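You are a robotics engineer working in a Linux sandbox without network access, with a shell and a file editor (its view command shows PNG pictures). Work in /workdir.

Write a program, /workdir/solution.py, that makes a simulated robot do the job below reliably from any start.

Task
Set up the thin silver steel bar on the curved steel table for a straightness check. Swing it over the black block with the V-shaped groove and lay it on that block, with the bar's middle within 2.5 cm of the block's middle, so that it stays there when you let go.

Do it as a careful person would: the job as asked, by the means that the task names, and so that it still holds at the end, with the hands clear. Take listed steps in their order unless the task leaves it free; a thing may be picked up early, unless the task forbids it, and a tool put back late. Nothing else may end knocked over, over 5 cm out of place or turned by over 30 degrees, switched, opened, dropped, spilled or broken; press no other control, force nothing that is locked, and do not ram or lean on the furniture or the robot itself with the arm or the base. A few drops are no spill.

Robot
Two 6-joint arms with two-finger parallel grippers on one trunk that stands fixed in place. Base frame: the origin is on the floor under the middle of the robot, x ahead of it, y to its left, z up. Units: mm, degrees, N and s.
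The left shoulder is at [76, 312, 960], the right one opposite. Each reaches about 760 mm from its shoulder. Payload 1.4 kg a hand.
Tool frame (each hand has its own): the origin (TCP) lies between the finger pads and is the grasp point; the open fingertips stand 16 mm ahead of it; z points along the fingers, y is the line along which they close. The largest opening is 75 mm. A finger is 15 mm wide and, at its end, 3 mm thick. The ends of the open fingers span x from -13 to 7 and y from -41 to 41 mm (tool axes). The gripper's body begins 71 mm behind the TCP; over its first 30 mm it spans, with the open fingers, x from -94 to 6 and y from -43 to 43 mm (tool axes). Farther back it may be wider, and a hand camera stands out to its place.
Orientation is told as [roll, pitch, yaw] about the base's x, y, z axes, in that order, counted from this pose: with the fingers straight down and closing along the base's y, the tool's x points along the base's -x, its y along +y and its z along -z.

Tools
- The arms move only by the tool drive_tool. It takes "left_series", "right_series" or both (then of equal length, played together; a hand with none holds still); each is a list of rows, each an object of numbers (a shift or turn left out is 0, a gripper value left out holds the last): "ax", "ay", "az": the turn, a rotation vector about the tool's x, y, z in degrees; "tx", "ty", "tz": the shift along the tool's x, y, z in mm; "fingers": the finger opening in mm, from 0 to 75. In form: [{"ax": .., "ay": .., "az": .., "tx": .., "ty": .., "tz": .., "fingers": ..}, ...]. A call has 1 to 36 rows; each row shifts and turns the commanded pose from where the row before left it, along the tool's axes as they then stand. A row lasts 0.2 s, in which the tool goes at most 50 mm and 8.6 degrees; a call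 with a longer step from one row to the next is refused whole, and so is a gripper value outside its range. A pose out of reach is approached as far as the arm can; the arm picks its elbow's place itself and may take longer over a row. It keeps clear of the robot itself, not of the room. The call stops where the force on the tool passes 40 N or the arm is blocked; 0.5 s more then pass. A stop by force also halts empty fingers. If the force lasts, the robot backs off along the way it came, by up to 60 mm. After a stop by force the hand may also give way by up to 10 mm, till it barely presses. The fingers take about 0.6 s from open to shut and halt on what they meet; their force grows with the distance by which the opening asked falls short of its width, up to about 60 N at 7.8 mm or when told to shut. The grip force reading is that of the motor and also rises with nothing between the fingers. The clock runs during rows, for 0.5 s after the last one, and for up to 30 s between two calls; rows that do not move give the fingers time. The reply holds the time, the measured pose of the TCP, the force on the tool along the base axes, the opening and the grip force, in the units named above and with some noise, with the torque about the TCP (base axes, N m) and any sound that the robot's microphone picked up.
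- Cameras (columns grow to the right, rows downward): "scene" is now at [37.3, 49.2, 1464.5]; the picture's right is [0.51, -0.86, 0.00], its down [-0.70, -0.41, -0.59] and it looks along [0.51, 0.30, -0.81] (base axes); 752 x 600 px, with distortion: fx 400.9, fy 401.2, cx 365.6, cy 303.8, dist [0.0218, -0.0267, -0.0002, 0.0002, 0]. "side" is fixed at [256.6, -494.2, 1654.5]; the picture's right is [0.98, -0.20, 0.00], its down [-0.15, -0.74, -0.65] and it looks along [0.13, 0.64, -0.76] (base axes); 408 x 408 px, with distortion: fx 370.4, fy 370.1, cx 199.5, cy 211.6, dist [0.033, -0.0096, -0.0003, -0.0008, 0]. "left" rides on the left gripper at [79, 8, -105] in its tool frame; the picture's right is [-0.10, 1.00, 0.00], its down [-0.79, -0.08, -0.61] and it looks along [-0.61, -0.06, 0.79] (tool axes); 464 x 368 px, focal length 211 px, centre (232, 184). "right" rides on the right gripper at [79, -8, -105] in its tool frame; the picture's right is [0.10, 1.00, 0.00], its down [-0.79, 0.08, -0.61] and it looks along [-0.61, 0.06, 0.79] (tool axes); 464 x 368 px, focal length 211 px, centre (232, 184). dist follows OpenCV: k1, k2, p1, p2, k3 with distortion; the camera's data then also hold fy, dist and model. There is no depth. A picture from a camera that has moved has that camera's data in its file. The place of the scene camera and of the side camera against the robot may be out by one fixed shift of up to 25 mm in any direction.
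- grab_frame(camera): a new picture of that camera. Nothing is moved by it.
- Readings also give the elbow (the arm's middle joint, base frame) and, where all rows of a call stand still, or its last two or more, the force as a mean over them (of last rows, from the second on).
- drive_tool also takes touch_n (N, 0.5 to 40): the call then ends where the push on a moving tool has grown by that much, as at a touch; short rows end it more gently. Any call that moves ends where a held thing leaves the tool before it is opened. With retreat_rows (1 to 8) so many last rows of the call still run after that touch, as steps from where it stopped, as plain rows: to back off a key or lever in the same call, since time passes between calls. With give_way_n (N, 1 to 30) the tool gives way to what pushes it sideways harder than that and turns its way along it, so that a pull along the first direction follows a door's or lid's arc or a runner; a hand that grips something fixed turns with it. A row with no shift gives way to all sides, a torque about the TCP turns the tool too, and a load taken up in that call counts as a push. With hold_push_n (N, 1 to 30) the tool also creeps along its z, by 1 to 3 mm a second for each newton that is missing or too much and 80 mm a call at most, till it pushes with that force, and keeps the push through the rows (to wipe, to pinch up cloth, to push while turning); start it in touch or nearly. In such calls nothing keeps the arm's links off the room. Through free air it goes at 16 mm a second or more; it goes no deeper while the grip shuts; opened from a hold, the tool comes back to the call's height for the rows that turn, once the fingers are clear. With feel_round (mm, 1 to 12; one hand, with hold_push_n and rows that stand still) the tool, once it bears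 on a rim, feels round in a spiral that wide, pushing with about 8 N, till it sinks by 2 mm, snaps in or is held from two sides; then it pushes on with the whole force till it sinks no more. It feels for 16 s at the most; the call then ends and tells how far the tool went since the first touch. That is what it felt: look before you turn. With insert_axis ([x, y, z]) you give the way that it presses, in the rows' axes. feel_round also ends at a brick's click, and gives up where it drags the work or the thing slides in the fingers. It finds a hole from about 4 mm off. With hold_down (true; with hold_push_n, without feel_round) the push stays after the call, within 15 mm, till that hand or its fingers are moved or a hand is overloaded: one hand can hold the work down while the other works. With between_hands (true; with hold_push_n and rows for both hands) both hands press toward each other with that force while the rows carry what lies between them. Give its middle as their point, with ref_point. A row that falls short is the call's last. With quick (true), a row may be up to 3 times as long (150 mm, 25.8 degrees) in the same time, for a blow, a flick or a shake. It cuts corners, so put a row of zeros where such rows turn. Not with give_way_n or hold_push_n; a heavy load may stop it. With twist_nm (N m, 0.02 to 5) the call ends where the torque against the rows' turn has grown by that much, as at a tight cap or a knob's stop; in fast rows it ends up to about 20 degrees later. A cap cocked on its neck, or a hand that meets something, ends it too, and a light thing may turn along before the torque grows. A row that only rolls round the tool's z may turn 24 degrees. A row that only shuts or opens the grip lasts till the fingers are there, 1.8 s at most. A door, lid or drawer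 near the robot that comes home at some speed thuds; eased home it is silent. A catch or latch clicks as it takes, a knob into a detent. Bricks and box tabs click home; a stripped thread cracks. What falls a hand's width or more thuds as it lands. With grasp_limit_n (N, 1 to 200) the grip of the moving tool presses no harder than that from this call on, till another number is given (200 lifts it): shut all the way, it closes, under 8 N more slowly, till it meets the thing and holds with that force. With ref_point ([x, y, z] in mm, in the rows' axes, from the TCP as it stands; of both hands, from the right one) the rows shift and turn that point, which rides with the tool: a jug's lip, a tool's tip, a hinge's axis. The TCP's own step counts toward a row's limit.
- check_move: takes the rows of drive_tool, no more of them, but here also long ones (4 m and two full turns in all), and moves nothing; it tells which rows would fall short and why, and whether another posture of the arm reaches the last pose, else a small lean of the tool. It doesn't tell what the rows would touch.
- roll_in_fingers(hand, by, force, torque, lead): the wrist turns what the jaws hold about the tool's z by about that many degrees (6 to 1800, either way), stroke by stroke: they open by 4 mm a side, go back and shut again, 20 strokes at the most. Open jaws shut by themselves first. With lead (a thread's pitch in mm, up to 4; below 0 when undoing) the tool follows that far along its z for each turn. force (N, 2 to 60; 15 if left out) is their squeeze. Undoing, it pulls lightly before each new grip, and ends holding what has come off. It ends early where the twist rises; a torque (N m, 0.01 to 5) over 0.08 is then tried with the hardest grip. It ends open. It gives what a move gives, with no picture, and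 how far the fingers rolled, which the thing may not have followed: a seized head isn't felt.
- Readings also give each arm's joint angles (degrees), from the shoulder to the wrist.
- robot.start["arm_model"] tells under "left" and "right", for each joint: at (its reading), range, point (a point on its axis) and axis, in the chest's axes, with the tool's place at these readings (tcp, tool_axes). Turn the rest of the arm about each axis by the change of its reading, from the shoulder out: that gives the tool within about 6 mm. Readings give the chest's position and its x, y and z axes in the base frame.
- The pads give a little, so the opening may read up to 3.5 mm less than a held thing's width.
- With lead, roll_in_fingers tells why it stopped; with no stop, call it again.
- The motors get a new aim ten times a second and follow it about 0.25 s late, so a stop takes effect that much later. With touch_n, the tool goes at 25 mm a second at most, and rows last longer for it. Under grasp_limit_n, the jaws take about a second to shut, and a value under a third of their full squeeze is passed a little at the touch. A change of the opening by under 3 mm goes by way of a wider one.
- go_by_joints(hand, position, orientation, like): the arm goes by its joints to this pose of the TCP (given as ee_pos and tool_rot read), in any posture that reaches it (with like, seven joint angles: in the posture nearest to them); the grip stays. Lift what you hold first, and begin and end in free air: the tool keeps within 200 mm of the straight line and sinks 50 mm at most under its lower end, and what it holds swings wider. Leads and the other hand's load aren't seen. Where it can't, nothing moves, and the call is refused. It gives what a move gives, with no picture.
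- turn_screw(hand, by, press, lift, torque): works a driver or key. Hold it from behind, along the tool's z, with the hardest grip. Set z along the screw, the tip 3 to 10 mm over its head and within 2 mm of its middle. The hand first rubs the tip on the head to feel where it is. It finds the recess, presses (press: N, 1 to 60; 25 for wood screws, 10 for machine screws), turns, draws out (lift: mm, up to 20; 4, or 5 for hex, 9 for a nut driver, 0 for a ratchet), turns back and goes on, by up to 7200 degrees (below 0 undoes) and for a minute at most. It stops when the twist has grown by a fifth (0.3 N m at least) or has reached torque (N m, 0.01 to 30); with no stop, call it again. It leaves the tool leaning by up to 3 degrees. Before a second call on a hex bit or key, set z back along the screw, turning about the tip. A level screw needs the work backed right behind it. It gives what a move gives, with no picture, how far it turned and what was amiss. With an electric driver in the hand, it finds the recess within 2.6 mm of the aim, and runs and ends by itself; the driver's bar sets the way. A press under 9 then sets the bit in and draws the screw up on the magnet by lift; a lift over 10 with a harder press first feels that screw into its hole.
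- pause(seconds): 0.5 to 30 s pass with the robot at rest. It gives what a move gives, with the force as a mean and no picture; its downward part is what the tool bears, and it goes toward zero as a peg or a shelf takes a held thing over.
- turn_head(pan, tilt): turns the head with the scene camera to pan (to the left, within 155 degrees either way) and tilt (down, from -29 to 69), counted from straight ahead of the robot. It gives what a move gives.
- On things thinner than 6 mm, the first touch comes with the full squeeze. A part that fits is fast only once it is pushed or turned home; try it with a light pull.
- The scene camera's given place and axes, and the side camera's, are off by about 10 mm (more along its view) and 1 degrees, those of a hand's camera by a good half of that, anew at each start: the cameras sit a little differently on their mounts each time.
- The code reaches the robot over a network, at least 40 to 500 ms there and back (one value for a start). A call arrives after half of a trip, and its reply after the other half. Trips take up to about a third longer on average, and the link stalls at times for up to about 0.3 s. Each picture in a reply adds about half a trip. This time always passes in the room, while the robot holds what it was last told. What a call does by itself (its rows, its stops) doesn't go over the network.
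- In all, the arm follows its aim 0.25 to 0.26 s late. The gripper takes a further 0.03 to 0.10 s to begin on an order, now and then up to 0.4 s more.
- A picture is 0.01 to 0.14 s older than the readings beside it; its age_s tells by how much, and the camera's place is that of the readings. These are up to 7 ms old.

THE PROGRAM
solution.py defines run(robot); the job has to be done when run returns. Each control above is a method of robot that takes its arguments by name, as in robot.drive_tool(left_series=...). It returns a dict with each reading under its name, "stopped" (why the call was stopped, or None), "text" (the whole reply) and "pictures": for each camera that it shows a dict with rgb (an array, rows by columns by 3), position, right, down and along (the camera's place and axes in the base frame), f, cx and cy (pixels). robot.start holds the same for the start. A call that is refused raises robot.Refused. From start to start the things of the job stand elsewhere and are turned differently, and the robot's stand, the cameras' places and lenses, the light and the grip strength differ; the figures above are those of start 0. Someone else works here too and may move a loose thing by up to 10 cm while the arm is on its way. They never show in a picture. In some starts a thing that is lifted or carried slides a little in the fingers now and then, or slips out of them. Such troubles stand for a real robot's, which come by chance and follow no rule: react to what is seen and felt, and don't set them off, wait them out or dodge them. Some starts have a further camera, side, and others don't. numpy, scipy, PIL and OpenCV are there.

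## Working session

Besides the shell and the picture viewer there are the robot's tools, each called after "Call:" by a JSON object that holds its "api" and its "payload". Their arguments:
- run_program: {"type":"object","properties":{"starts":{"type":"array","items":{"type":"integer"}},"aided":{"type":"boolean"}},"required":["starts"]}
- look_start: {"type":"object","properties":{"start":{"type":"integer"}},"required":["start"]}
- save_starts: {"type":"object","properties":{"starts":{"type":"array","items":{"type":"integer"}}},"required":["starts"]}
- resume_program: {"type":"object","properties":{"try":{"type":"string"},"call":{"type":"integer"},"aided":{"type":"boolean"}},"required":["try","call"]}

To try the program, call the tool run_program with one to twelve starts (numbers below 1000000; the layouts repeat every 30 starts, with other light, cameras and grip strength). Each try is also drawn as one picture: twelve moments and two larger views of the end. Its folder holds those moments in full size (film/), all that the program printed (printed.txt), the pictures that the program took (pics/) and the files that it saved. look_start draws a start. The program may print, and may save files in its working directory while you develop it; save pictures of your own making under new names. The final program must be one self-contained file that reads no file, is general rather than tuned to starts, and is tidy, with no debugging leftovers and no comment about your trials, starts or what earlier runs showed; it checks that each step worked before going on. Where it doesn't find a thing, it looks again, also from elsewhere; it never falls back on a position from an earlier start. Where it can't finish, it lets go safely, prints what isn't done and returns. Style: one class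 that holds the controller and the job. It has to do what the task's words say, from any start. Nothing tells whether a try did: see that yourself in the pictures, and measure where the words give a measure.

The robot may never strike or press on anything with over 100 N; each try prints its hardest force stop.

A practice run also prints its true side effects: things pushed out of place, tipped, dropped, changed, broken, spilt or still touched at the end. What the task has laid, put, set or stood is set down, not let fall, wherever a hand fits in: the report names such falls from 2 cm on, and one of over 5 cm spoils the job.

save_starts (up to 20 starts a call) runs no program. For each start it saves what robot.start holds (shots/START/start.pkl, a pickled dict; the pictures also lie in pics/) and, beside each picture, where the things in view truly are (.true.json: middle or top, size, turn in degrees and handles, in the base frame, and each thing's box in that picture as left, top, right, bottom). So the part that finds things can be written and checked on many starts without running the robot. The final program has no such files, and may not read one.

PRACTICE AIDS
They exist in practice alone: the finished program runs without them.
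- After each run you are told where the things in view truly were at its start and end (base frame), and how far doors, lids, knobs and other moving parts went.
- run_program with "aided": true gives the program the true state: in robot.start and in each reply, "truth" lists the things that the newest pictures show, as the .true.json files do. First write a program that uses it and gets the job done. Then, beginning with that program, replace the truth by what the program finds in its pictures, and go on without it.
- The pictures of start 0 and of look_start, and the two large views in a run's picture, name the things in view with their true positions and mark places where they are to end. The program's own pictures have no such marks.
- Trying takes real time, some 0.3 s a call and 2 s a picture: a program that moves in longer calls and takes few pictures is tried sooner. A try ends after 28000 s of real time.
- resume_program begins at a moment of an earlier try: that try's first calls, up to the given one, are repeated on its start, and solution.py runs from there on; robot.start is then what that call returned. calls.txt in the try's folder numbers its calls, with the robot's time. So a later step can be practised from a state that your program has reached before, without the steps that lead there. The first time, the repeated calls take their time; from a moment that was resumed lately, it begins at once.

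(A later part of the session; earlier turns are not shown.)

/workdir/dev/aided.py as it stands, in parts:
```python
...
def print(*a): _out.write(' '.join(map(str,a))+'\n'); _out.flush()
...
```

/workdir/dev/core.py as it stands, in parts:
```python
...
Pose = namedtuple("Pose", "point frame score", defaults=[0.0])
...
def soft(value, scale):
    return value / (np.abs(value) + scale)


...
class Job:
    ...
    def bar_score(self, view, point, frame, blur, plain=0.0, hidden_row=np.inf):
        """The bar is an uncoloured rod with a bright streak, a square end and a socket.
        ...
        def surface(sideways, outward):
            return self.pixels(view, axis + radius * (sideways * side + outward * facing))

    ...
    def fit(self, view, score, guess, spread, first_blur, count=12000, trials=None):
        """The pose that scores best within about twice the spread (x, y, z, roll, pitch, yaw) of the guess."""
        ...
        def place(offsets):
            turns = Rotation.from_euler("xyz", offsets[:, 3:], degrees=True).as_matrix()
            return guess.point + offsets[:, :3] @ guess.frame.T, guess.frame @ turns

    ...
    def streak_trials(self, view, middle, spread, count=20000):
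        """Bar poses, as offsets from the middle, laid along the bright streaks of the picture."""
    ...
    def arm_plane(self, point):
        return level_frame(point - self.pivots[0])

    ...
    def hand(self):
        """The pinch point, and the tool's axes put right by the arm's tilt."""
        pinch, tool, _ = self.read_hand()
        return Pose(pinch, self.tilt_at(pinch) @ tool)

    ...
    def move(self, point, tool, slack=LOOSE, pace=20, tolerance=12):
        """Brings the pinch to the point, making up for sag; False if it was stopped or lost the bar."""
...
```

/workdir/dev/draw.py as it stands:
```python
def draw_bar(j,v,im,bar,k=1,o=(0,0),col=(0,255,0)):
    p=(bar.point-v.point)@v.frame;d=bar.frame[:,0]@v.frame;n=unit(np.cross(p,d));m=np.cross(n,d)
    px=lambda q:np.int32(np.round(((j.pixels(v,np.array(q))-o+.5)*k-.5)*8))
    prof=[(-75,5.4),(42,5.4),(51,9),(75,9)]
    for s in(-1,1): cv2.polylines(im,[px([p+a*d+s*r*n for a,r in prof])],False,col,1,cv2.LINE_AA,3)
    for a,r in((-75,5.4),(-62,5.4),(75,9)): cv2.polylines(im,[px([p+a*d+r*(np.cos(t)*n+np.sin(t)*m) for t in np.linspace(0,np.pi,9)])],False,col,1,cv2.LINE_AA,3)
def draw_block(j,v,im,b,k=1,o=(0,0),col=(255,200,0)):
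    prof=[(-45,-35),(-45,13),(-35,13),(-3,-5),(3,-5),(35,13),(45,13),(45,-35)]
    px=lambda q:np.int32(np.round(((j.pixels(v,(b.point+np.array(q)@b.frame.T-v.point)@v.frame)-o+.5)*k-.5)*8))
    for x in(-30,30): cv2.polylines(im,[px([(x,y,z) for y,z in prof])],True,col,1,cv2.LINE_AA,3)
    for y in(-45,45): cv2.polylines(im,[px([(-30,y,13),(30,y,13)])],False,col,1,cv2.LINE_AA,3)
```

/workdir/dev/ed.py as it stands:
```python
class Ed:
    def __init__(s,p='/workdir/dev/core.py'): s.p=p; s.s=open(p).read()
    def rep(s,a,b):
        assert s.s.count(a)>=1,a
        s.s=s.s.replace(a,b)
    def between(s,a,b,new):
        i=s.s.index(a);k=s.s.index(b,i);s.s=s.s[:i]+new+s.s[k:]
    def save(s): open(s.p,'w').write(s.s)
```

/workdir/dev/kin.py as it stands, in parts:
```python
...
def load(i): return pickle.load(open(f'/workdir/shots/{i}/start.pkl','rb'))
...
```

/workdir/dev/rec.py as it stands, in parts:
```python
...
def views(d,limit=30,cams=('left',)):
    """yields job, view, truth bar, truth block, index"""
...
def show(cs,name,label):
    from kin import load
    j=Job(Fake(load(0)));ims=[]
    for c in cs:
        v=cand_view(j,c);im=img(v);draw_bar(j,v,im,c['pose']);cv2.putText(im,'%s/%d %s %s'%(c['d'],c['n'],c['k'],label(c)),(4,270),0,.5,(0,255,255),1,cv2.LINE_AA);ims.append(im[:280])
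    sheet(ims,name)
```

View /workdir/dev/v.png

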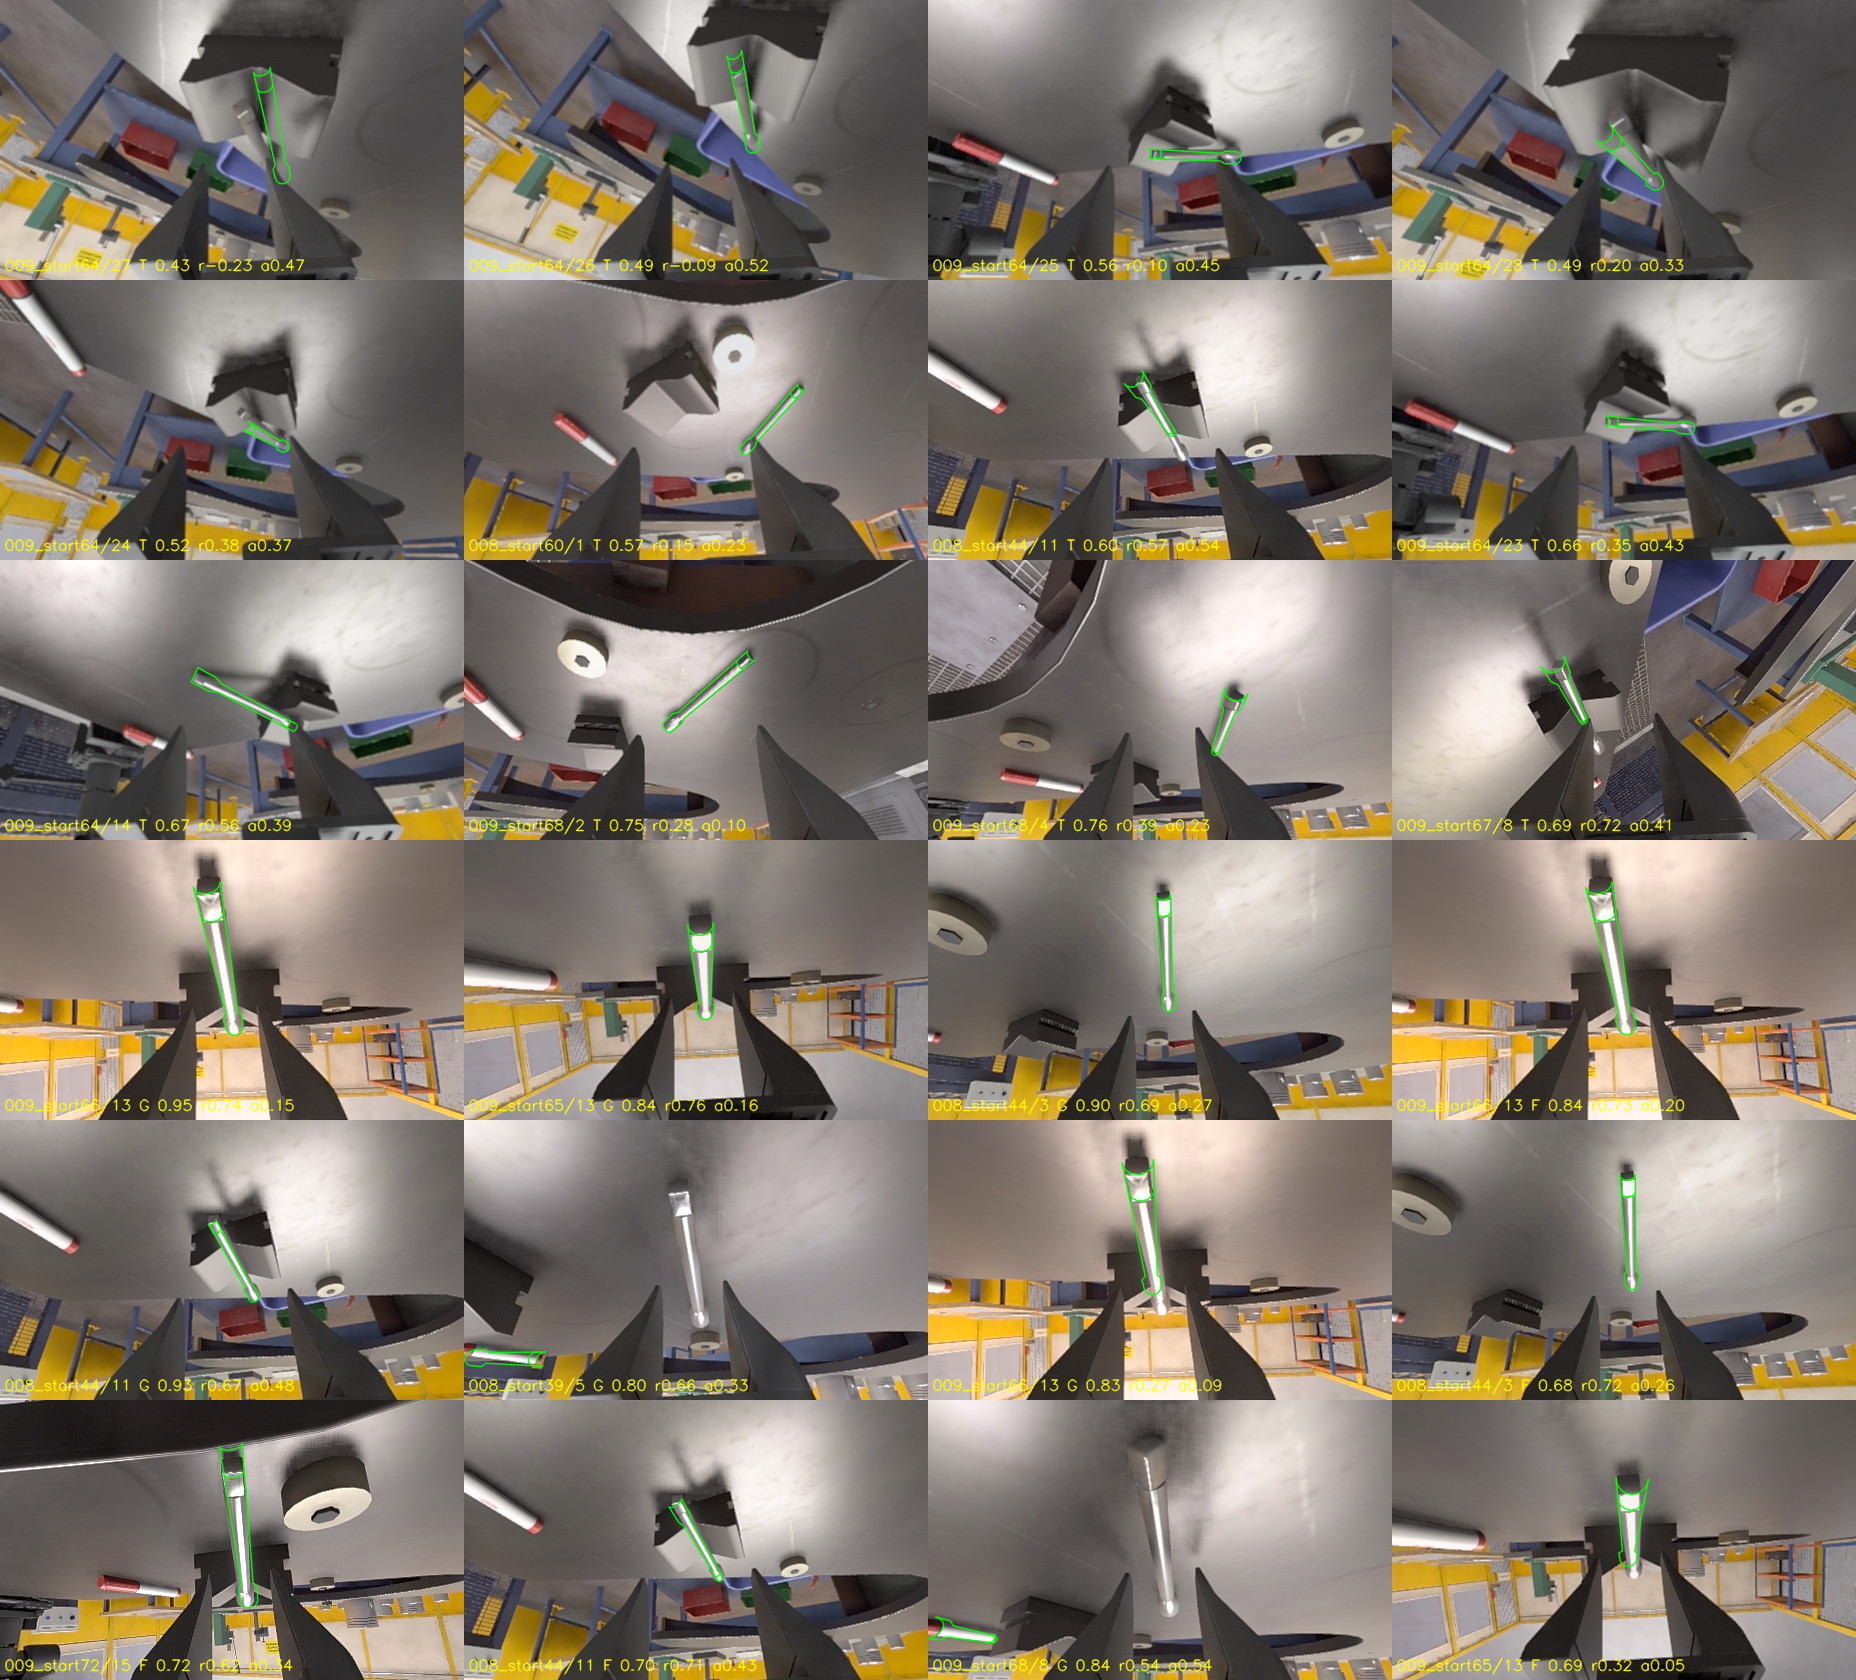

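```bash
cd /workdir/dev && cat > t11.py <<'E'
import pickle,glob,numpy as np
for d in sorted(glob.glob('/workdir/runs/009*'))[:10]:
    start,calls=pickle.load(open(d+'/calls.pkl','rb'));prev=start;out=[]
    for n,kw,rep in calls:
        if n=='grab_frame': continue
        if kw.get('hold_push_n'): out.append('%.0f'%(prev['left_ee_pos'][2]-rep['left_ee_pos'][2]))
        elif out and out[-1]!='|': out.append('|')
        prev=rep
    print(d[-8:],' '.join(out))
E
python3 t11.py; grep -n "" /workdir/runs/009_start64/trace.txt | sed -n 95,175p | cut -c1-160
```

```text
_start63 12 0 | 11 0 | 2 | 25 0 |
_start64 19 0 | 18 0 | 4 0 | 29 1 |
_start65 12 0 | 2 | 11 1 |
_start66 23 0 | 18 0 |
_start67 14 0 | 19 1 |
_start68 12 0 | 2 |
_start69 12 0 | 22 0 |
_start70 6 0 | 26 0 |
_start71 9 0 | 16 2 |
_start72 19 0 | 19 4 0 | 21 0 |
95:      fit bar (45, 45, 12, 0, 12, 400) 0.81 [487 10 961] yaw 19 pitch 6 moved [-56 -42 -19] 1.7s
96:  < find_bar True 
97:  > plan_grasp
98:  < plan_grasp (array([1., 0., 0.]), 30, np.float64(-0.4901303352551398), 42) 
99:  > pick  30 -0.4901303352551398 42
100:    move [447 -4 1036] err [-1 2 6] [-6 -4 -1] q [43 36 44 75 117 57] calls 1 True
101:    VIEW 15 left call 50 t None | T bar [474 37 973] 28 42 block [535 66 969] 206
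102:      fit bar (14, 9, 8, 0, 3, 4) 0.74 [472 22 963] yaw 21 pitch -2 moved [-10 16 1] 1.7s
103:      fit bar (14, 9, 8, 0, 3, 4) 0.73 [486 31 959] yaw -155 pitch -3 moved [-6 -20 -2] 1.6s
104:    move [449 13 1005] err [-1 -4 3] [-2 -1 -0] q [43 38 48 75 119 59] calls 1 True
105:    VIEW 16 left call 52 t None | T bar [474 37 973] 28 42 block [535 66 969] 206
106:      fit bar (14, 9, 8, 0, 3, 4) 0.78 [476 24 961] yaw 21 pitch -0 moved [5 1 -1] 1.0s
107:      fit bar (14, 9, 8, 0, 3, 4) 0.74 [485 29 960] yaw -159 pitch 1 moved [-14 -2 -2] 1.1s
108:    move [465 20 985] err [-0 3 -0] [-0 -0 1] q [41 40 50 72 119 58] calls 1 True
109:    VIEW 17 left call 54 t None | T bar [474 37 973] 28 42 block [535 66 969] 206
110:      fit bar (14, 9, 8, 0, 3, 4) 0.77 [471 21 960] yaw 22 pitch 5 moved [-6 -1 -2] 0.9s
111:      fit bar (14, 9, 8, 0, 3, 4) 0.69 [493 32 959] yaw -159 pitch -1 moved [-19 -1 -2] 1.0s
112:    move [471 21 982] err [-1 1 -2] [0 -0 0] q [40 42 48 72 119 58] calls 1 True
113:    > press 60
114:    < press True [472 21 962][3 -5 6]
115:    VIEW 18 left call 59 t None | T bar [476 34 974] 23 40 block [535 66 969] 207
116:      fit bar (10, 1.2, 2, 0, 3.5, 0.7) 0.57 [463 19 962] yaw 22 pitch -1 moved [-8 -0 0] 1.0s
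117:    move [473 23 1041] err [-0 -1 -2] [-6 -3 0] q [39 38 41 76 116 57] calls 2 True
118:  < pick True held [9 -0 -5] pitch 32 gap 9.7
119:  > lay
120:    > seat_bar
121:      move [527 44 1041] err [1 0 0] [-12 -7 1] q [32 40 41 67 112 54] calls 2 True
122:      > follow_block
123:        VIEW 19 left call 64 t None | T bar [530 58 1050] 29 53 block [535 66 969] 207
124:          fit bar (8, 1.2, 2, 0, 3.5, 0.7) 0.47 [522 40 1042] yaw 25 pitch 2 moved [3 -1 1] 1.0s
125:          fit block (15, 15, 15, 5, 5, 6) 0.53 [538 61 985] yaw 25 pitch -1 moved [-1 11 5] 1.4s
126:      < follow_block True held [6 -0 -5] pitch 30 gap 9.7 err [-21 -11 56]
127:      move [539 62 1012] err [1 -3 1] [-10 -6 1] q [30 43 39 68 111 53] calls 1 True
128:      > follow_block
129:        VIEW 20 left call 66 t None | T bar [542 70 1023] 29 50 block [535 66 969] 207
130:          fit bar (8, 1.2, 2, 0, 3.5, 0.7) 0.54 [534 54 1014] yaw 26 pitch 0 moved [-0 -1 -0] 1.0s
131:          fit block (15, 15, 15, 5, 5, 6) 0.52 [539 63 985] yaw 26 pitch -0 moved [2 2 -1] 1.4s
132:      < follow_block True held [6 -0 -4] pitch 30 gap 9.7 err [-6 -5 29]
133:      move [540 64 1006] err [-1 -1 -6] [-9 -4 0] q [30 44 40 68 111 53] calls 1 True
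134:      > follow_block
135:        VIEW 21 left call 68 t None | T bar [541 73 1010] 29 48 block [535 66 969] 207
136:          fit bar (8, 1.2, 2, 0, 3.5, 0.7) 0.56 [533 59 1001] yaw 27 pitch -1 moved [1 -1 0] 1.0s
137:          fit block (15, 15, 15, 5, 5, 6) 0.51 [539 63 985] yaw 26 pitch 0 moved [0 0 1] 1.5s
138:      < follow_block True held [6 -0 -4] pitch 30 gap 9.7 err [-4 -1 15]
139:      > press 50
140:      < press True [540 62 996][4 -3 5]
141:      > follow_block
142:        VIEW 22 left call 71 t None | T bar [542 73 1007] 29 49 block [535 66 969] 207
143:          fit bar (8, 1.2, 2, 0, 3.5, 0.7) 0.56 [532 57 998] yaw 28 pitch 4 moved [-3 -1 1] 1.0s
144:          fit block (15, 15, 15, 5, 5, 6) 0.50 [539 63 985] yaw 25 pitch -1 moved [0 -0 -1] 1.3s
145:      < follow_block True held [8 -0 -7] pitch 25 gap 9.7 err [-6 -1 13]
146:    < seat_bar True 
147:    move [543 61 1045] err [2 3 -10] [-3 -2 0] q [29 40 41 66 109 53] calls 1 True
148:  < lay True 
149:  > bar_is_laid
150:    move [476 94 1075] err [1 -1 1] [-3 -6 1] q [28 31 43 75 93 0] calls 1 True
151:    VIEW 23 left call 76 t None | T bar [582 89 976] 33 54 block [535 66 969] 207
152:      fit block (15, 15, 15, 5, 5, 6) 0.64 [542 56 982] yaw 25 pitch 0 moved [-1 -7 -3] 1.3s
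153:      fit bar (25, 1.5, 2, 0, 1.5, 1) 0.38 [565 65 984] yaw 23 pitch 1 moved [25 -2 2] 0.8s
154:      fit bar (25, 1.5, 2, 0, 1.5, 1) 0.32 [565 65 985] yaw -156 pitch 0 moved [-24 2 2] 0.8s
155:    move [472 46 1072] err [-3 2 5] [-11 -7 -1] q [32 33 41 75 101 38] calls 1 True
156:    VIEW 24 left call 78 t None | T bar [582 89 976] 33 54 block [535 66 969] 207
157:      fit block (15, 15, 15, 5, 5, 6) 0.65 [540 58 981] yaw 25 pitch -0 moved [-1 2 -1] 1.5s
158:      fit bar (25, 1.5, 2, 0, 1.5, 1) 0.31 [540 58 981] yaw 25 pitch -1 moved [0 1 -1] 1.0s
159:      fit bar (25, 1.5, 2, 0, 1.5, 1) 0.21 [548 61 980] yaw -155 pitch 3 moved [-9 0 -1] 1.0s
160:  < bar_is_laid False 
161:  > find_bar
162:    move [469 90 1069] err [1 -3 -5] [-2 -4 1] q [29 31 45 75 94 1] calls 1 True
163:    VIEW 25 left call 80 t None | T bar [582 89 976] 33 54 block [535 66 969] 207
164:      fit bar (100, 100, 10, 0, 3, 400) 0.42 [649 48 938] yaw 52 pitch -0 moved [118 -10 -17] 1.4s
165:      fit block (15, 15, 15, 5, 5, 6) 0.65 [542 56 981] yaw 25 pitch -0 moved [1 -3 -0] 1.5s
166:      fit bar (45, 45, 12, 0, 12, 400) 0.51 [580 74 986] yaw 25 pitch -16 moved [38 19 5] 1.4s
167:  < find_bar True 
168:  > plan_grasp
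169:  < plan_grasp (array([ 1.,  0., -0.]), 38, np.float64(-0.4901303352551398), 42) 
170:  > pick  38 -0.4901303352551398 42
171:    move [543 57 1072] err [-4 -0 10] [-19 -16 -1] q [27 36 39 65 100 51] calls 1 True
172:    VIEW 26 left call 83 t None | T bar [582 89 976] 33 54 block [535 66 969] 207
173:      fit bar (14, 9, 8, 0, 3, 4) 0.49 [574 74 983] yaw 23 pitch -17 moved [-5 3 -4] 0.9s
174:      fit bar (14, 9, 8, 0, 3, 4) 0.46 [566 73 991] yaw -159 pitch 17 moved [15 -5 1] 1.0s
175:    move [551 65 1033] err [-0 0 -1] [-15 -13 1] q [26 40 42 63 101 49] calls 1 True
```

```bash
cd /workdir/dev && grep -n "" /workdir/runs/009_start71/trace.txt | sed -n 42,140p | cut -c1-160
```

```text
42:    < put_back None 
43:  < lay False 
44:  > find_bar
45:    move [399 193 1052] err [2 -2 3] [-1 -2 -0] q [17 12 73 75 89 -0] calls 1 True
46:    VIEW 7 left call 24 t None | T bar [473 184 980] -17 166 block [481 182 969] 162
47:      fit bar (100, 100, 10, 0, 3, 400) 0.75 [494 179 950] yaw -19 pitch 3 moved [28 8 13] 0.7s
48:      fit block (15, 15, 15, 5, 5, 6) 0.60 [487 182 966] yaw -19 pitch -1 moved [2 2 1] 0.9s
49:      fit bar (45, 45, 12, 0, 12, 400) 0.84 [483 181 962] yaw -20 pitch 2 moved [-3 -1 -4] 1.1s
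50:  < find_bar True 
51:  > plan_grasp
52:  < plan_grasp (array([ 1., -0.,  0.]), 25, np.float64(-35.92285856374158), 42) 
53:  > pick  25 -35.92285856374158 42
54:    move [410 207 1034] err [-1 -0 0] [0 0 1] q [14 8 82 66 87 -4] calls 1 True
55:    VIEW 8 left call 27 t None | T bar [473 184 980] -17 166 block [481 182 969] 162
56:      fit bar (14, 9, 8, 0, 3, 4) 0.87 [487 180 960] yaw -17 pitch 3 moved [4 1 -2] 1.2s
57:      fit bar (14, 9, 8, 0, 3, 4) 0.81 [496 177 959] yaw 160 pitch -3 moved [-13 -1 -3] 0.9s
58:    move [429 198 999] err [-2 2 6] [-0 -1 -0] q [14 9 88 57 88 -2] calls 1 True
59:    VIEW 9 left call 29 t None | T bar [473 184 980] -17 166 block [481 182 969] 162
60:      fit bar (14, 9, 8, 0, 3, 4) 0.88 [482 182 964] yaw -18 pitch -0 moved [-5 0 4] 0.8s
61:      fit bar (14, 9, 8, 0, 3, 4) 0.80 [493 177 958] yaw 162 pitch -7 moved [-6 1 -2] 1.5s
62:    move [437 197 988] err [-3 1 -5] [0 0 0] q [15 14 86 58 88 -2] calls 1 True
63:    VIEW 10 left call 31 t None | T bar [473 184 980] -17 166 block [481 182 969] 162
64:      fit bar (14, 9, 8, 0, 3, 4) 0.85 [487 181 964] yaw -18 pitch 1 moved [5 0 0] 0.9s
65:      fit bar (14, 9, 8, 0, 3, 4) 0.81 [482 182 967] yaw 161 pitch -3 moved [-0 0 3] 0.9s
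66:    move [453 192 985] err [-4 2 1] [0 1 0] q [15 17 82 58 88 -2] calls 1 True
67:    move [453 192 961] err [13 -4 18] [-1 -4 -0] q [15 16 87 50 88 -2] calls 3 True
68:      !! STOP drive_tool stopped in row 1 (left hand): the force on the tool passed its limit at 40 N (the readings are from after the stop); the commanded p
69:  < pick False 
70:  > find_bar
71:    move [465 187 1026] err [0 0 -3] [-0 0 -0] q [15 16 76 59 88 -2] calls 1 True
72:    move [420 200 1054] err [2 -2 -8] [-1 -1 -1] q [15 16 69 75 88 -1] calls 1 True
73:    VIEW 11 left call 41 t None | T bar [490 178 980] -12 140 block [496 177 969] 166
74:      fit bar (100, 100, 10, 0, 3, 400) 0.71 [508 175 956] yaw -13 pitch 4 moved [21 -6 18] 6.4s
75:      fit block (15, 15, 15, 5, 5, 6) 0.57 [500 177 968] yaw -15 pitch -1 moved [14 -1 3] 2.8s
76:      fit bar (45, 45, 12, 0, 12, 400) 0.81 [503 176 961] yaw -13 pitch 2 moved [4 -0 -8] 2.5s
77:  < find_bar True 
78:  > plan_grasp
79:  < plan_grasp (array([ 1., -0.,  0.]), 25, np.float64(-11.92285856374158), 42) 
80:  > pick  25 -11.92285856374158 42
81:    move [451 189 1033] err [-3 1 11] [-0 -1 -0] q [16 16 70 68 90 2] calls 1 True
82:    VIEW 12 left call 44 t None | T bar [490 178 980] -12 140 block [496 177 969] 166
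83:      fit bar (14, 9, 8, 0, 3, 4) 0.86 [499 178 964] yaw -16 pitch 1 moved [-5 1 4] 3.6s
84:      fit bar (14, 9, 8, 0, 3, 4) 0.79 [512 176 958] yaw 165 pitch -3 moved [-9 -2 -3] 2.7s
85:    move [463 188 1005] err [0 -2 1] [0 -0 1] q [16 20 74 62 90 1] calls 1 True
86:    VIEW 13 left call 46 t None | T bar [490 178 980] -12 140 block [496 177 969] 166
87:      fit bar (14, 9, 8, 0, 3, 4) 0.88 [506 180 961] yaw -15 pitch 3 moved [6 4 -3] 1.1s
88:      fit bar (14, 9, 8, 0, 3, 4) 0.83 [511 177 962] yaw 165 pitch -3 moved [-12 -3 -2] 1.1s
89:    move [482 186 984] err [1 -0 5] [-0 -0 -0] q [15 23 75 58 89 0] calls 1 True
90:    VIEW 14 left call 48 t None | T bar [490 178 980] -12 140 block [496 177 969] 166
91:      fit bar (14, 9, 8, 0, 3, 4) 0.80 [516 176 955] yaw -17 pitch 7 moved [11 -2 -7] 1.0s
92:      fit bar (14, 9, 8, 0, 3, 4) 0.79 [504 180 964] yaw 165 pitch -6 moved [1 0 3] 2.2s
93:    move [504 179 975] err [8 -2 10] [-1 -3 -0] q [15 23 76 49 88 -1] calls 3 True
94:      !! STOP drive_tool stopped in row 10 (left hand): the arm was blocked (hand on something outside); the commanded pose is now the measured one
95:    move [504 179 951] err [29 -6 25] [-2 -8 0] q [15 23 81 39 88 -1] calls 3 True
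96:    VIEW 15 left call 56 t None | T bar [490 178 980] -12 139 block [496 177 969] 167
97:      fit bar (10, 1.2, 2, 0, 3.5, 0.7) 0.72 [496 183 969] yaw -16 pitch -1 moved [-19 -1 -1] 1.2s
98:    move [529 174 1028] err [-2 -0 -11] [0 2 0] q [15 26 66 54 89 -1] calls 2 True
99:  < pick True held [29 -0 -17] pitch 40 gap 10.0
100:  > lay
101:    > seat_bar
102:      move [505 175 1034] err [3 -0 8] [-1 -1 -0] q [15 19 72 52 89 0] calls 1 True
103:      > follow_block
104:        VIEW 16 left call 60 t None | T bar [467 179 1046] -12 138 block [496 177 969] 167
105:          fit bar (8, 1.2, 2, 0, 3.5, 0.7) 0.71 [472 183 1036] yaw -15 pitch -2 moved [-3 -2 -1] 1.3s
106:          fit block (15, 15, 15, 5, 5, 6) 0.36 [502 180 966] yaw -14 pitch -1 moved [1 4 -3] 3.4s
107:      < follow_block True held [32 -0 -19] pitch 42 gap 10.0 err [-28 -3 69]
108:      move [532 173 1000] err [-3 -0 8] [0 -1 -0] q [15 21 77 43 90 1] calls 1 True
109:      > follow_block
110:        VIEW 17 left call 62 t None | T bar [487 174 1012] -11 138 block [496 177 969] 167
111:          fit bar (8, 1.2, 2, 0, 3.5, 0.7) 0.70 [492 180 1001] yaw -15 pitch -2 moved [-1 -1 0] 1.0s
112:          fit block (15, 15, 15, 5, 5, 6) 0.35 [507 182 964] yaw -17 pitch -0 moved [4 3 -1] 1.7s
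113:      < follow_block True held [33 -0 -19] pitch 43 gap 10.0 err [-10 -4 37]
114:      move [536 173 994] err [-0 -2 -2] [0 0 1] q [15 21 81 38 89 -0] calls 1 True
115:      > follow_block
116:        VIEW 18 left call 64 t None | T bar [494 173 996] -12 138 block [496 177 969] 167
117:          fit bar (8, 1.2, 2, 0, 3.5, 0.7) 0.70 [501 179 985] yaw -16 pitch 3 moved [2 -2 1] 1.2s
118:          fit block (15, 15, 15, 5, 5, 6) 0.44 [504 182 966] yaw -15 pitch -0 moved [-2 -1 2] 2.5s
119:      < follow_block True held [31 -0 -19] pitch 40 gap 10.0 err [1 -2 19]
120:      > press 50
121:      < press True [541 171 974][4 -1 3]
122:      > follow_block
123:        VIEW 19 left call 67 t None | T bar [499 173 980] -13 139 block [496 177 969] 167
124:          fit bar (8, 1.2, 2, 0, 3.5, 0.7) 0.74 [508 179 966] yaw -16 pitch -1 moved [1 -1 1] 1.0s
125:          fit block (15, 15, 15, 5, 5, 6) 0.52 [504 182 966] yaw -16 pitch -1 moved [-0 -0 -0] 1.4s
126:      < follow_block True held [29 -0 -19] pitch 45 gap 10.0 err [7 -0 1]
127:    < seat_bar True 
128:    move [541 171 1026] err [-2 0 -8] [0 1 0] q [15 21 76 42 89 -0] calls 1 True
129:  < lay True 
130:  > bar_is_laid
131:    move [437 200 1056] err [3 0 -1] [-1 -3 -0] q [14 19 63 76 89 -0] calls 1 True
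132:    VIEW 20 left call 72 t None | T bar [499 173 980] -13 139 block [496 177 969] 167
133:      fit block (15, 15, 15, 5, 5, 6) 0.62 [500 178 968] yaw -14 pitch -1 moved [-3 -4 2] 1.4s
134:      fit bar (25, 1.5, 2, 0, 1.5, 1) 0.83 [504 175 969] yaw -15 pitch -0 moved [4 -2 1] 0.9s
135:      fit bar (25, 1.5, 2, 0, 1.5, 1) 0.77 [501 178 968] yaw 166 pitch -0 moved [-1 0 -0] 1.0s
136:  < bar_is_laid True 
137:< work None 
138:move [236 460 1085] err [-2 -0 -2] [7 -9 0] q [-44 -20 96 75 89 -0] calls 1 True
```

```bash
cd /workdir/runs && for f in $(grep -l "left the tool" 00[6-9]*/trace.txt); do echo == $f; grep -n -B6 -A12 "left the tool" $f | grep -v "fit " | cut -c1-150 | grep -E "STOP|move|VIEW|seat_bar|press" | head -9; done; grep -c "left the tool" 00[2-5]*/calls.txt 00[2-5]*/printed.txt | grep -v ":0"
```

```text
== 007_start35/trace.txt
27-    VIEW 5 left call 12 t None | T bar [606 278 954] -30 0 block [615 99 969] -15
29-    > press 60
30-    < press True [613 274 955][5 1 5]
31-    VIEW 6 left call 16 t None | T bar [605 276 954] -29 5 block [615 99 969] -15
33:      !! STOP drive_tool stopped in row 8 (left hand): the held thing left the tool; the commanded pose is now the measured one
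34-    move [613 272 1032] err [1 3 -8] [4 -3 1] q [-1 42 41 59 73 -25] calls 1 False
37-    move [536 281 1060] err [4 -0 -6] [-1 -7 -0] q [1 36 40 75 88 -0] calls 1 True
38-    VIEW 7 left call 20 t None | T bar [601 278 954] -27 0 block [615 99 969] -15
53-    VIEW 10 left call 27 t None | T bar [601 278 954] -27 0 block [615 99 969] -15
== 007_start37/trace.txt
59-    VIEW 12 left call 34 t None | T bar [432 199 954] -30 5 block [584 155 969] 264
61-    move [465 180 1039] err [-3 1 -13] [0 1 -0] q [16 21 68 67 85 -14] calls 1 True
64-    > seat_bar
65:      !! STOP drive_tool stopped in row 12 (left hand): the held thing left the tool; the commanded pose is now the measured one
66-      move [594 171 1042] err [-63 7 -4] [-5 -8 23] q [8 36 46 76 60 -64] calls 1 False
67-    < seat_bar False 
72-    move [461 206 1067] err [-1 1 -2] [-1 -2 0] q [14 21 59 75 91 -0] calls 1 True
73-    VIEW 13 left call 39 t None | T bar [462 177 952] -74 101 block [584 155 969] 264
== 007_start39/trace.txt
151-    VIEW 30 left call 63 t None | T bar [549 334 954] -31 0 block [422 221 969] 249
153-    > press 60
154-    < press True [562 327 962][6 1 5]
155-    VIEW 31 left call 67 t None | T bar [547 329 955] -31 38 block [422 221 969] 249
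157:      !! STOP drive_tool stopped in row 9 (left hand): the held thing left the tool; the commanded pose is now the measured one
158-    move [560 324 1043] err [-1 3 -4] [14 -6 -15] q [-2 38 41 74 83 -49] calls 1 False
161-    move [480 331 1071] err [2 -3 -3] [-0 -1 -1] q [-4 24 54 76 90 -0] calls 1 True
162-    VIEW 32 left call 71 t None | T bar [543 333 952] -37 90 block [422 221 969] 249
== 007_start43/trace.txt
50-    VIEW 9 left call 27 t None | T bar [515 386 954] -25 0 block [504 176 969] 47
52-    > press 60
53-    < press True [555 372 963][5 1 6]
54-    VIEW 10 left call 31 t None | T bar [524 385 955] -25 12 block [504 176 969] 47
56:      !! STOP drive_tool stopped in row 9 (left hand): the held thing left the tool; the commanded pose is now the measured one
57-    move [557 374 1049] err [4 -2 -17] [8 -5 -0] q [-8 36 47 66 83 -34] calls 1 False
60-    move [561 372 1049] err [-0 0 -6] [3 -1 0] q [-7 34 48 65 85 -34] calls 1 True
61-    move [481 367 1077] err [1 -2 2] [1 -8 -1] q [-9 16 65 66 89 -0] calls 1 True
62-    VIEW 11 left call 36 t None | T bar [529 388 954] -24 0 block [504 176 969] 47
== 008_start39/trace.txt
32-    move [540 341 983] err [-0 1 6] [0 -1 0] q [-8 33 60 62 73 -34] calls 1 True
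33-    > press 60
34-    < press True [542 341 961][4 1 5]
35-    VIEW 6 left call 17 t None | T bar [543 336 954] -31 0 block [422 221 969] 249
37:      !! STOP drive_tool stopped in row 9 (left hand): the held thing left the tool; the commanded pose is now the measured one
38-    move [541 339 1042] err [1 2 -4] [2 -2 0] q [-8 36 44 74 74 -34] calls 1 False
41-    move [477 333 1070] err [1 1 -3] [0 -1 -0] q [-6 23 56 75 87 -0] calls 1 True
42-    VIEW 7 left call 21 t None | T bar [537 337 954] -29 0 block [422 221 969] 249
== 008_start48/trace.txt
35-    VIEW 6 left call 17 t None | T bar [432 285 954] -28 1 block [497 112 969] 183
37-    move [439 281 1037] err [-2 1 -11] [0 1 -0] q [2 11 80 66 81 -25] calls 1 True
40-    > seat_bar
41:      !! STOP drive_tool stopped in row 9 (left hand): the held thing left the tool; the commanded pose is now the measured one
42-      move [482 108 1040] err [-11 61 -5] [-6 -1 -11] q [17 24 61 70 91 10] calls 1 False
43-    < seat_bar False 
48-    move [400 190 1065] err [3 -0 2] [-1 -1 1] q [19 10 73 74 92 0] calls 1 True
49-    VIEW 7 left call 22 t None | T bar [434 207 952] -3 101 block [497 112 969] 183
== 009_start72/trace.txt
67-    move [398 223 979] err [-3 1 -5] [0 1 0] q [13 4 101 53 89 -6] calls 1 True
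68-    > press 60
69-    < press True [399 223 951][1 0 5]
70-    VIEW 11 left call 37 t None | T bar [397 217 970] -16 94 block [464 195 969] 161
72:      !! STOP drive_tool stopped in row 9 (left hand): the held thing left the tool; the commanded pose is now the measured one
73-    move [399 221 1035] err [-2 2 -9] [1 1 0] q [13 5 88 64 89 -6] calls 1 False
76-    move [329 238 1063] err [2 -0 1] [-1 -1 -0] q [14 -6 90 75 92 0] calls 1 True
77-    VIEW 12 left call 41 t None | T bar [398 220 970] -21 95 block [464 195 969] 161
```

```bash
cd /workdir/dev && cp core.py core_v008.py && cat > e1.py <<'E'
from ed import Ed
e=Ed()
e.rep('''def bar_score(self, view, point, frame, blur, plain=0.0, hidden_row=np.inf):''','''def bar_score(self, view, point, frame, blur, plain=0.0, strict=False, hidden_row=np.inf):''')
e.rep('''        plain weighs how bare its surroundings must be; from hidden_row on the fingers cover its sides.
''','''        plain weighs how bare its surroundings must be; strict tells it from the mere edge of a thing;
        from hidden_row on the fingers cover its sides.
''')
e.rep('''(shade(left) - shade(right)) ** 2, 0.25)).mean(1)
''','''(shade(left) - shade(right)) ** 2, 0.25)).mean(1)
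        if strict:
            step = shade(surface(2, 0) + margin) - shade(surface(-2, 0) - margin)
            score += 0.5 * (soft(core - np.maximum(*flanks), 0.2) - soft(step ** 2, 0.25))[:, :24].mean(1)
            score -= np.maximum(70 - np.linalg.norm(top[:, 0] - top[:, 23], axis=1), 0) / 30
''')
e.save()
E
python3 e1.py; cat > t12.py <<'E'
from rec import *
import re
out=[]
for d in sorted(glob.glob('/workdir/runs/00[789]*')):
    tr=open(d+'/trace.txt').read()
    ns=[int(m.group(1)) for m in re.finditer(r'VIEW (\d+) left[^\n]*\n\s+fit bar \(100, 100',tr)]
    ns+=[int(m.group(1)) for m in re.finditer(r'bar_is_laid *\n(?:[^\n]*move[^\n]*\n)+\s+VIEW (\d+) left',tr)]
    if int(sys.argv[1])!=hash(int(d.split('start')[1]))%2: continue
    for j,v,b,k,n in views(d,limit=40):
        if n not in ns: continue
        blk=j.fit(v,j.block_score,k,(15,15,15,5,5,6),5)
        if blk.score<.42: blk=k
        pin=j.hand().point; place=pin+70*j.arm_plane(pin)[:,0]; place[2]=blk.point[2]-27
        res=[]
        for mid,spread,plain in (place,(100,100,10,0,3,400),.5),(blk.point,(45,45,12,0,12,400),.2):
            if plain==.2 and np.linalg.norm(place-blk.point)>200: continue
            p=j.fit(v,partial(j.bar_score,plain=plain,strict=True),Pose(mid,np.eye(3)),spread,1.4,trials=j.streak_trials(v,mid,spread))
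            res.append(p)
        p=max(res,key=lambda p:p.score)
        e=np.linalg.norm((p.point-b.point)[:2]); a=np.degrees(np.arccos(abs(p.frame[:,0]@b.frame[:,0])))
        print(d[-11:],n,'%.2f'%p.score,'err %.0f ang %.0f'%(e,a),'OK' if e<40 and a<25 else 'FALSE',['%.2f'%q.score for q in res],flush=True)
        out.append(dict(d=d[-11:],n=n,k='T' if e<40 and a<25 else 'F',pose=p,vp=(v.point,v.frame),pic=j.robot.pic))
pickle.dump(out,open('strict%s.pkl'%sys.argv[1],'wb'))
E
(OMP_NUM_THREADS=1 python3 t12.py 0 > s0.txt & OMP_NUM_THREADS=1 python3 t12.py 1 > s1.txt; wait); cat s0.txt s1.txt | sort -k3,3n | awk '{print}' | (head -60; echo ...; grep FALSE)
```

```text
009_start68 20 0.41 err 2 ang 13 OK ['0.39', '0.41']
009_start68 24 0.42 err 37 ang 17 OK ['0.38', '0.42']
009_start64 25 0.45 err 27 ang 24 OK ['0.28', '0.45']
009_start68 14 0.47 err 3 ang 9 OK ['0.39', '0.47']
009_start68 16 0.49 err 60 ang 23 FALSE ['0.45', '0.49']
009_start68 10 0.55 err 41 ang 20 FALSE ['0.42', '0.55']
009_start68 28 0.57 err 27 ang 33 FALSE ['0.53', '0.57']
009_start68 32 0.64 err 172 ang 63 FALSE ['0.46', '0.64']
009_start64 23 0.67 err 25 ang 13 OK ['0.45', '0.67']
007_start43 22 0.71 err 9 ang 2 OK ['0.59', '0.71']
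009_start68 36 0.79 err 31 ang 27 FALSE ['0.72', '0.79']
009_start64 5 0.83 err 10 ang 9 OK ['0.83', '0.23']
008_start60 10 0.84 err 9 ang 3 OK ['0.68', '0.84']
009_start70 7 0.87 err 12 ang 12 OK ['0.82', '0.87']
009_start64 10 0.88 err 7 ang 14 OK ['0.84', '0.88']
007_start35 2 0.89 err 5 ang 1 OK ['0.89', '0.29']
007_start38 2 0.89 err 7 ang 3 OK ['0.89', '0.72']
007_start37 13 0.90 err 7 ang 4 OK ['0.90', '0.83']
008_start37 11 0.90 err 6 ang 3 OK ['0.68', '0.90']
008_start43 14 0.90 err 16 ang 2 OK ['0.68', '0.90']
008_start47 11 0.90 err 11 ang 1 OK ['0.74', '0.90']
009_start67 15 0.90 err 7 ang 6 OK ['0.72', '0.90']
007_start37 22 0.91 err 22 ang 10 OK ['0.75', '0.91']
007_start37 24 0.91 err 5 ang 7 OK ['0.76', '0.91']
008_start48 15 0.91 err 8 ang 4 OK ['0.69', '0.91']
007_start37 25 0.92 err 23 ang 8 OK ['0.78', '0.92']
009_start63 7 0.92 err 1 ang 3 OK ['0.92', '0.91']
009_start64 33 0.92 err 15 ang 6 OK ['0.66', '0.92']
009_start68 2 0.92 err 8 ang 4 OK ['0.92', '0.74']
007_start38 10 0.93 err 6 ang 11 OK ['0.73', '0.93']
007_start41 5 0.93 err 7 ang 3 OK ['0.93']
007_start32 12 0.94 err 11 ang 4 OK ['0.74', '0.94']
007_start41 2 0.94 err 2 ang 4 OK ['0.94', '0.45']
008_start44 11 0.94 err 37 ang 12 OK ['0.59', '0.94']
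008_start44 2 0.94 err 12 ang 5 OK ['0.94']
009_start65 5 0.94 err 8 ang 0 OK ['0.94', '0.89']
009_start67 7 0.94 err 20 ang 4 OK ['0.81', '0.94']
009_start69 15 0.95 err 14 ang 9 OK ['0.82', '0.95']
009_start70 2 0.96 err 14 ang 4 OK ['0.96', '0.88']
007_start40 10 0.97 err 19 ang 10 OK ['0.81', '0.97']
008_start46 17 0.97 err 9 ang 10 OK ['0.80', '0.97']
008_start46 4 0.97 err 9 ang 4 OK ['0.97']
008_start49 2 0.97 err 8 ang 3 OK ['0.97', '0.89']
009_start70 15 0.97 err 3 ang 9 OK ['0.83', '0.97']
007_start35 7 0.98 err 4 ang 1 OK ['0.98', '0.28']
007_start36 11 0.99 err 24 ang 7 OK ['0.83', '0.99']
007_start40 2 0.99 err 15 ang 4 OK ['0.99', '0.91']
009_start64 14 0.99 err 32 ang 13 OK ['0.90', '0.99']
007_start34 11 1.00 err 20 ang 9 OK ['0.80', '1.00']
009_start69 7 1.00 err 24 ang 15 OK ['0.97', '1.00']
007_start37 2 1.01 err 4 ang 0 OK ['1.01', '0.81']
009_start66 18 1.01 err 11 ang 4 OK ['0.85', '1.01']
009_start69 2 1.01 err 11 ang 6 OK ['1.01', '0.95']
008_start37 2 1.02 err 4 ang 0 OK ['1.02', '0.88']
009_start65 2 1.02 err 4 ang 2 OK ['1.02']
007_start33 6 1.03 err 7 ang 2 OK ['1.03']
007_start39 32 1.03 err 13 ang 4 OK ['1.03', '0.91']
009_start65 18 1.03 err 8 ang 3 OK ['0.88', '1.03']
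007_start35 12 1.04 err 3 ang 2 OK ['1.04', '0.24']
008_start43 2 1.04 err 10 ang 2 OK ['1.04', '0.44']
...
```

```bash
cd /workdir/dev && cat s0.txt s1.txt | wc -l; grep -h FALSE s0.txt s1.txt; cat > t13.py <<'E'
from rec import *
C=pickle.load(open('strict0.pkl','rb'))+pickle.load(open('strict1.pkl','rb'))
C.sort(key=lambda c:c['pose'].score)
show(C[:16],'v.png',lambda c:'%.2f'%c['pose'].score)
E
python3 t13.py
```

```text
110
009_start68 10 0.55 err 41 ang 20 FALSE ['0.42', '0.55']
009_start68 16 0.49 err 60 ang 23 FALSE ['0.45', '0.49']
009_start68 28 0.57 err 27 ang 33 FALSE ['0.53', '0.57']
009_start68 32 0.64 err 172 ang 63 FALSE ['0.46', '0.64']
009_start68 36 0.79 err 31 ang 27 FALSE ['0.72', '0.79']
007_start43 6 1.09 err 42 ang 4 FALSE ['1.09', '0.38']
```

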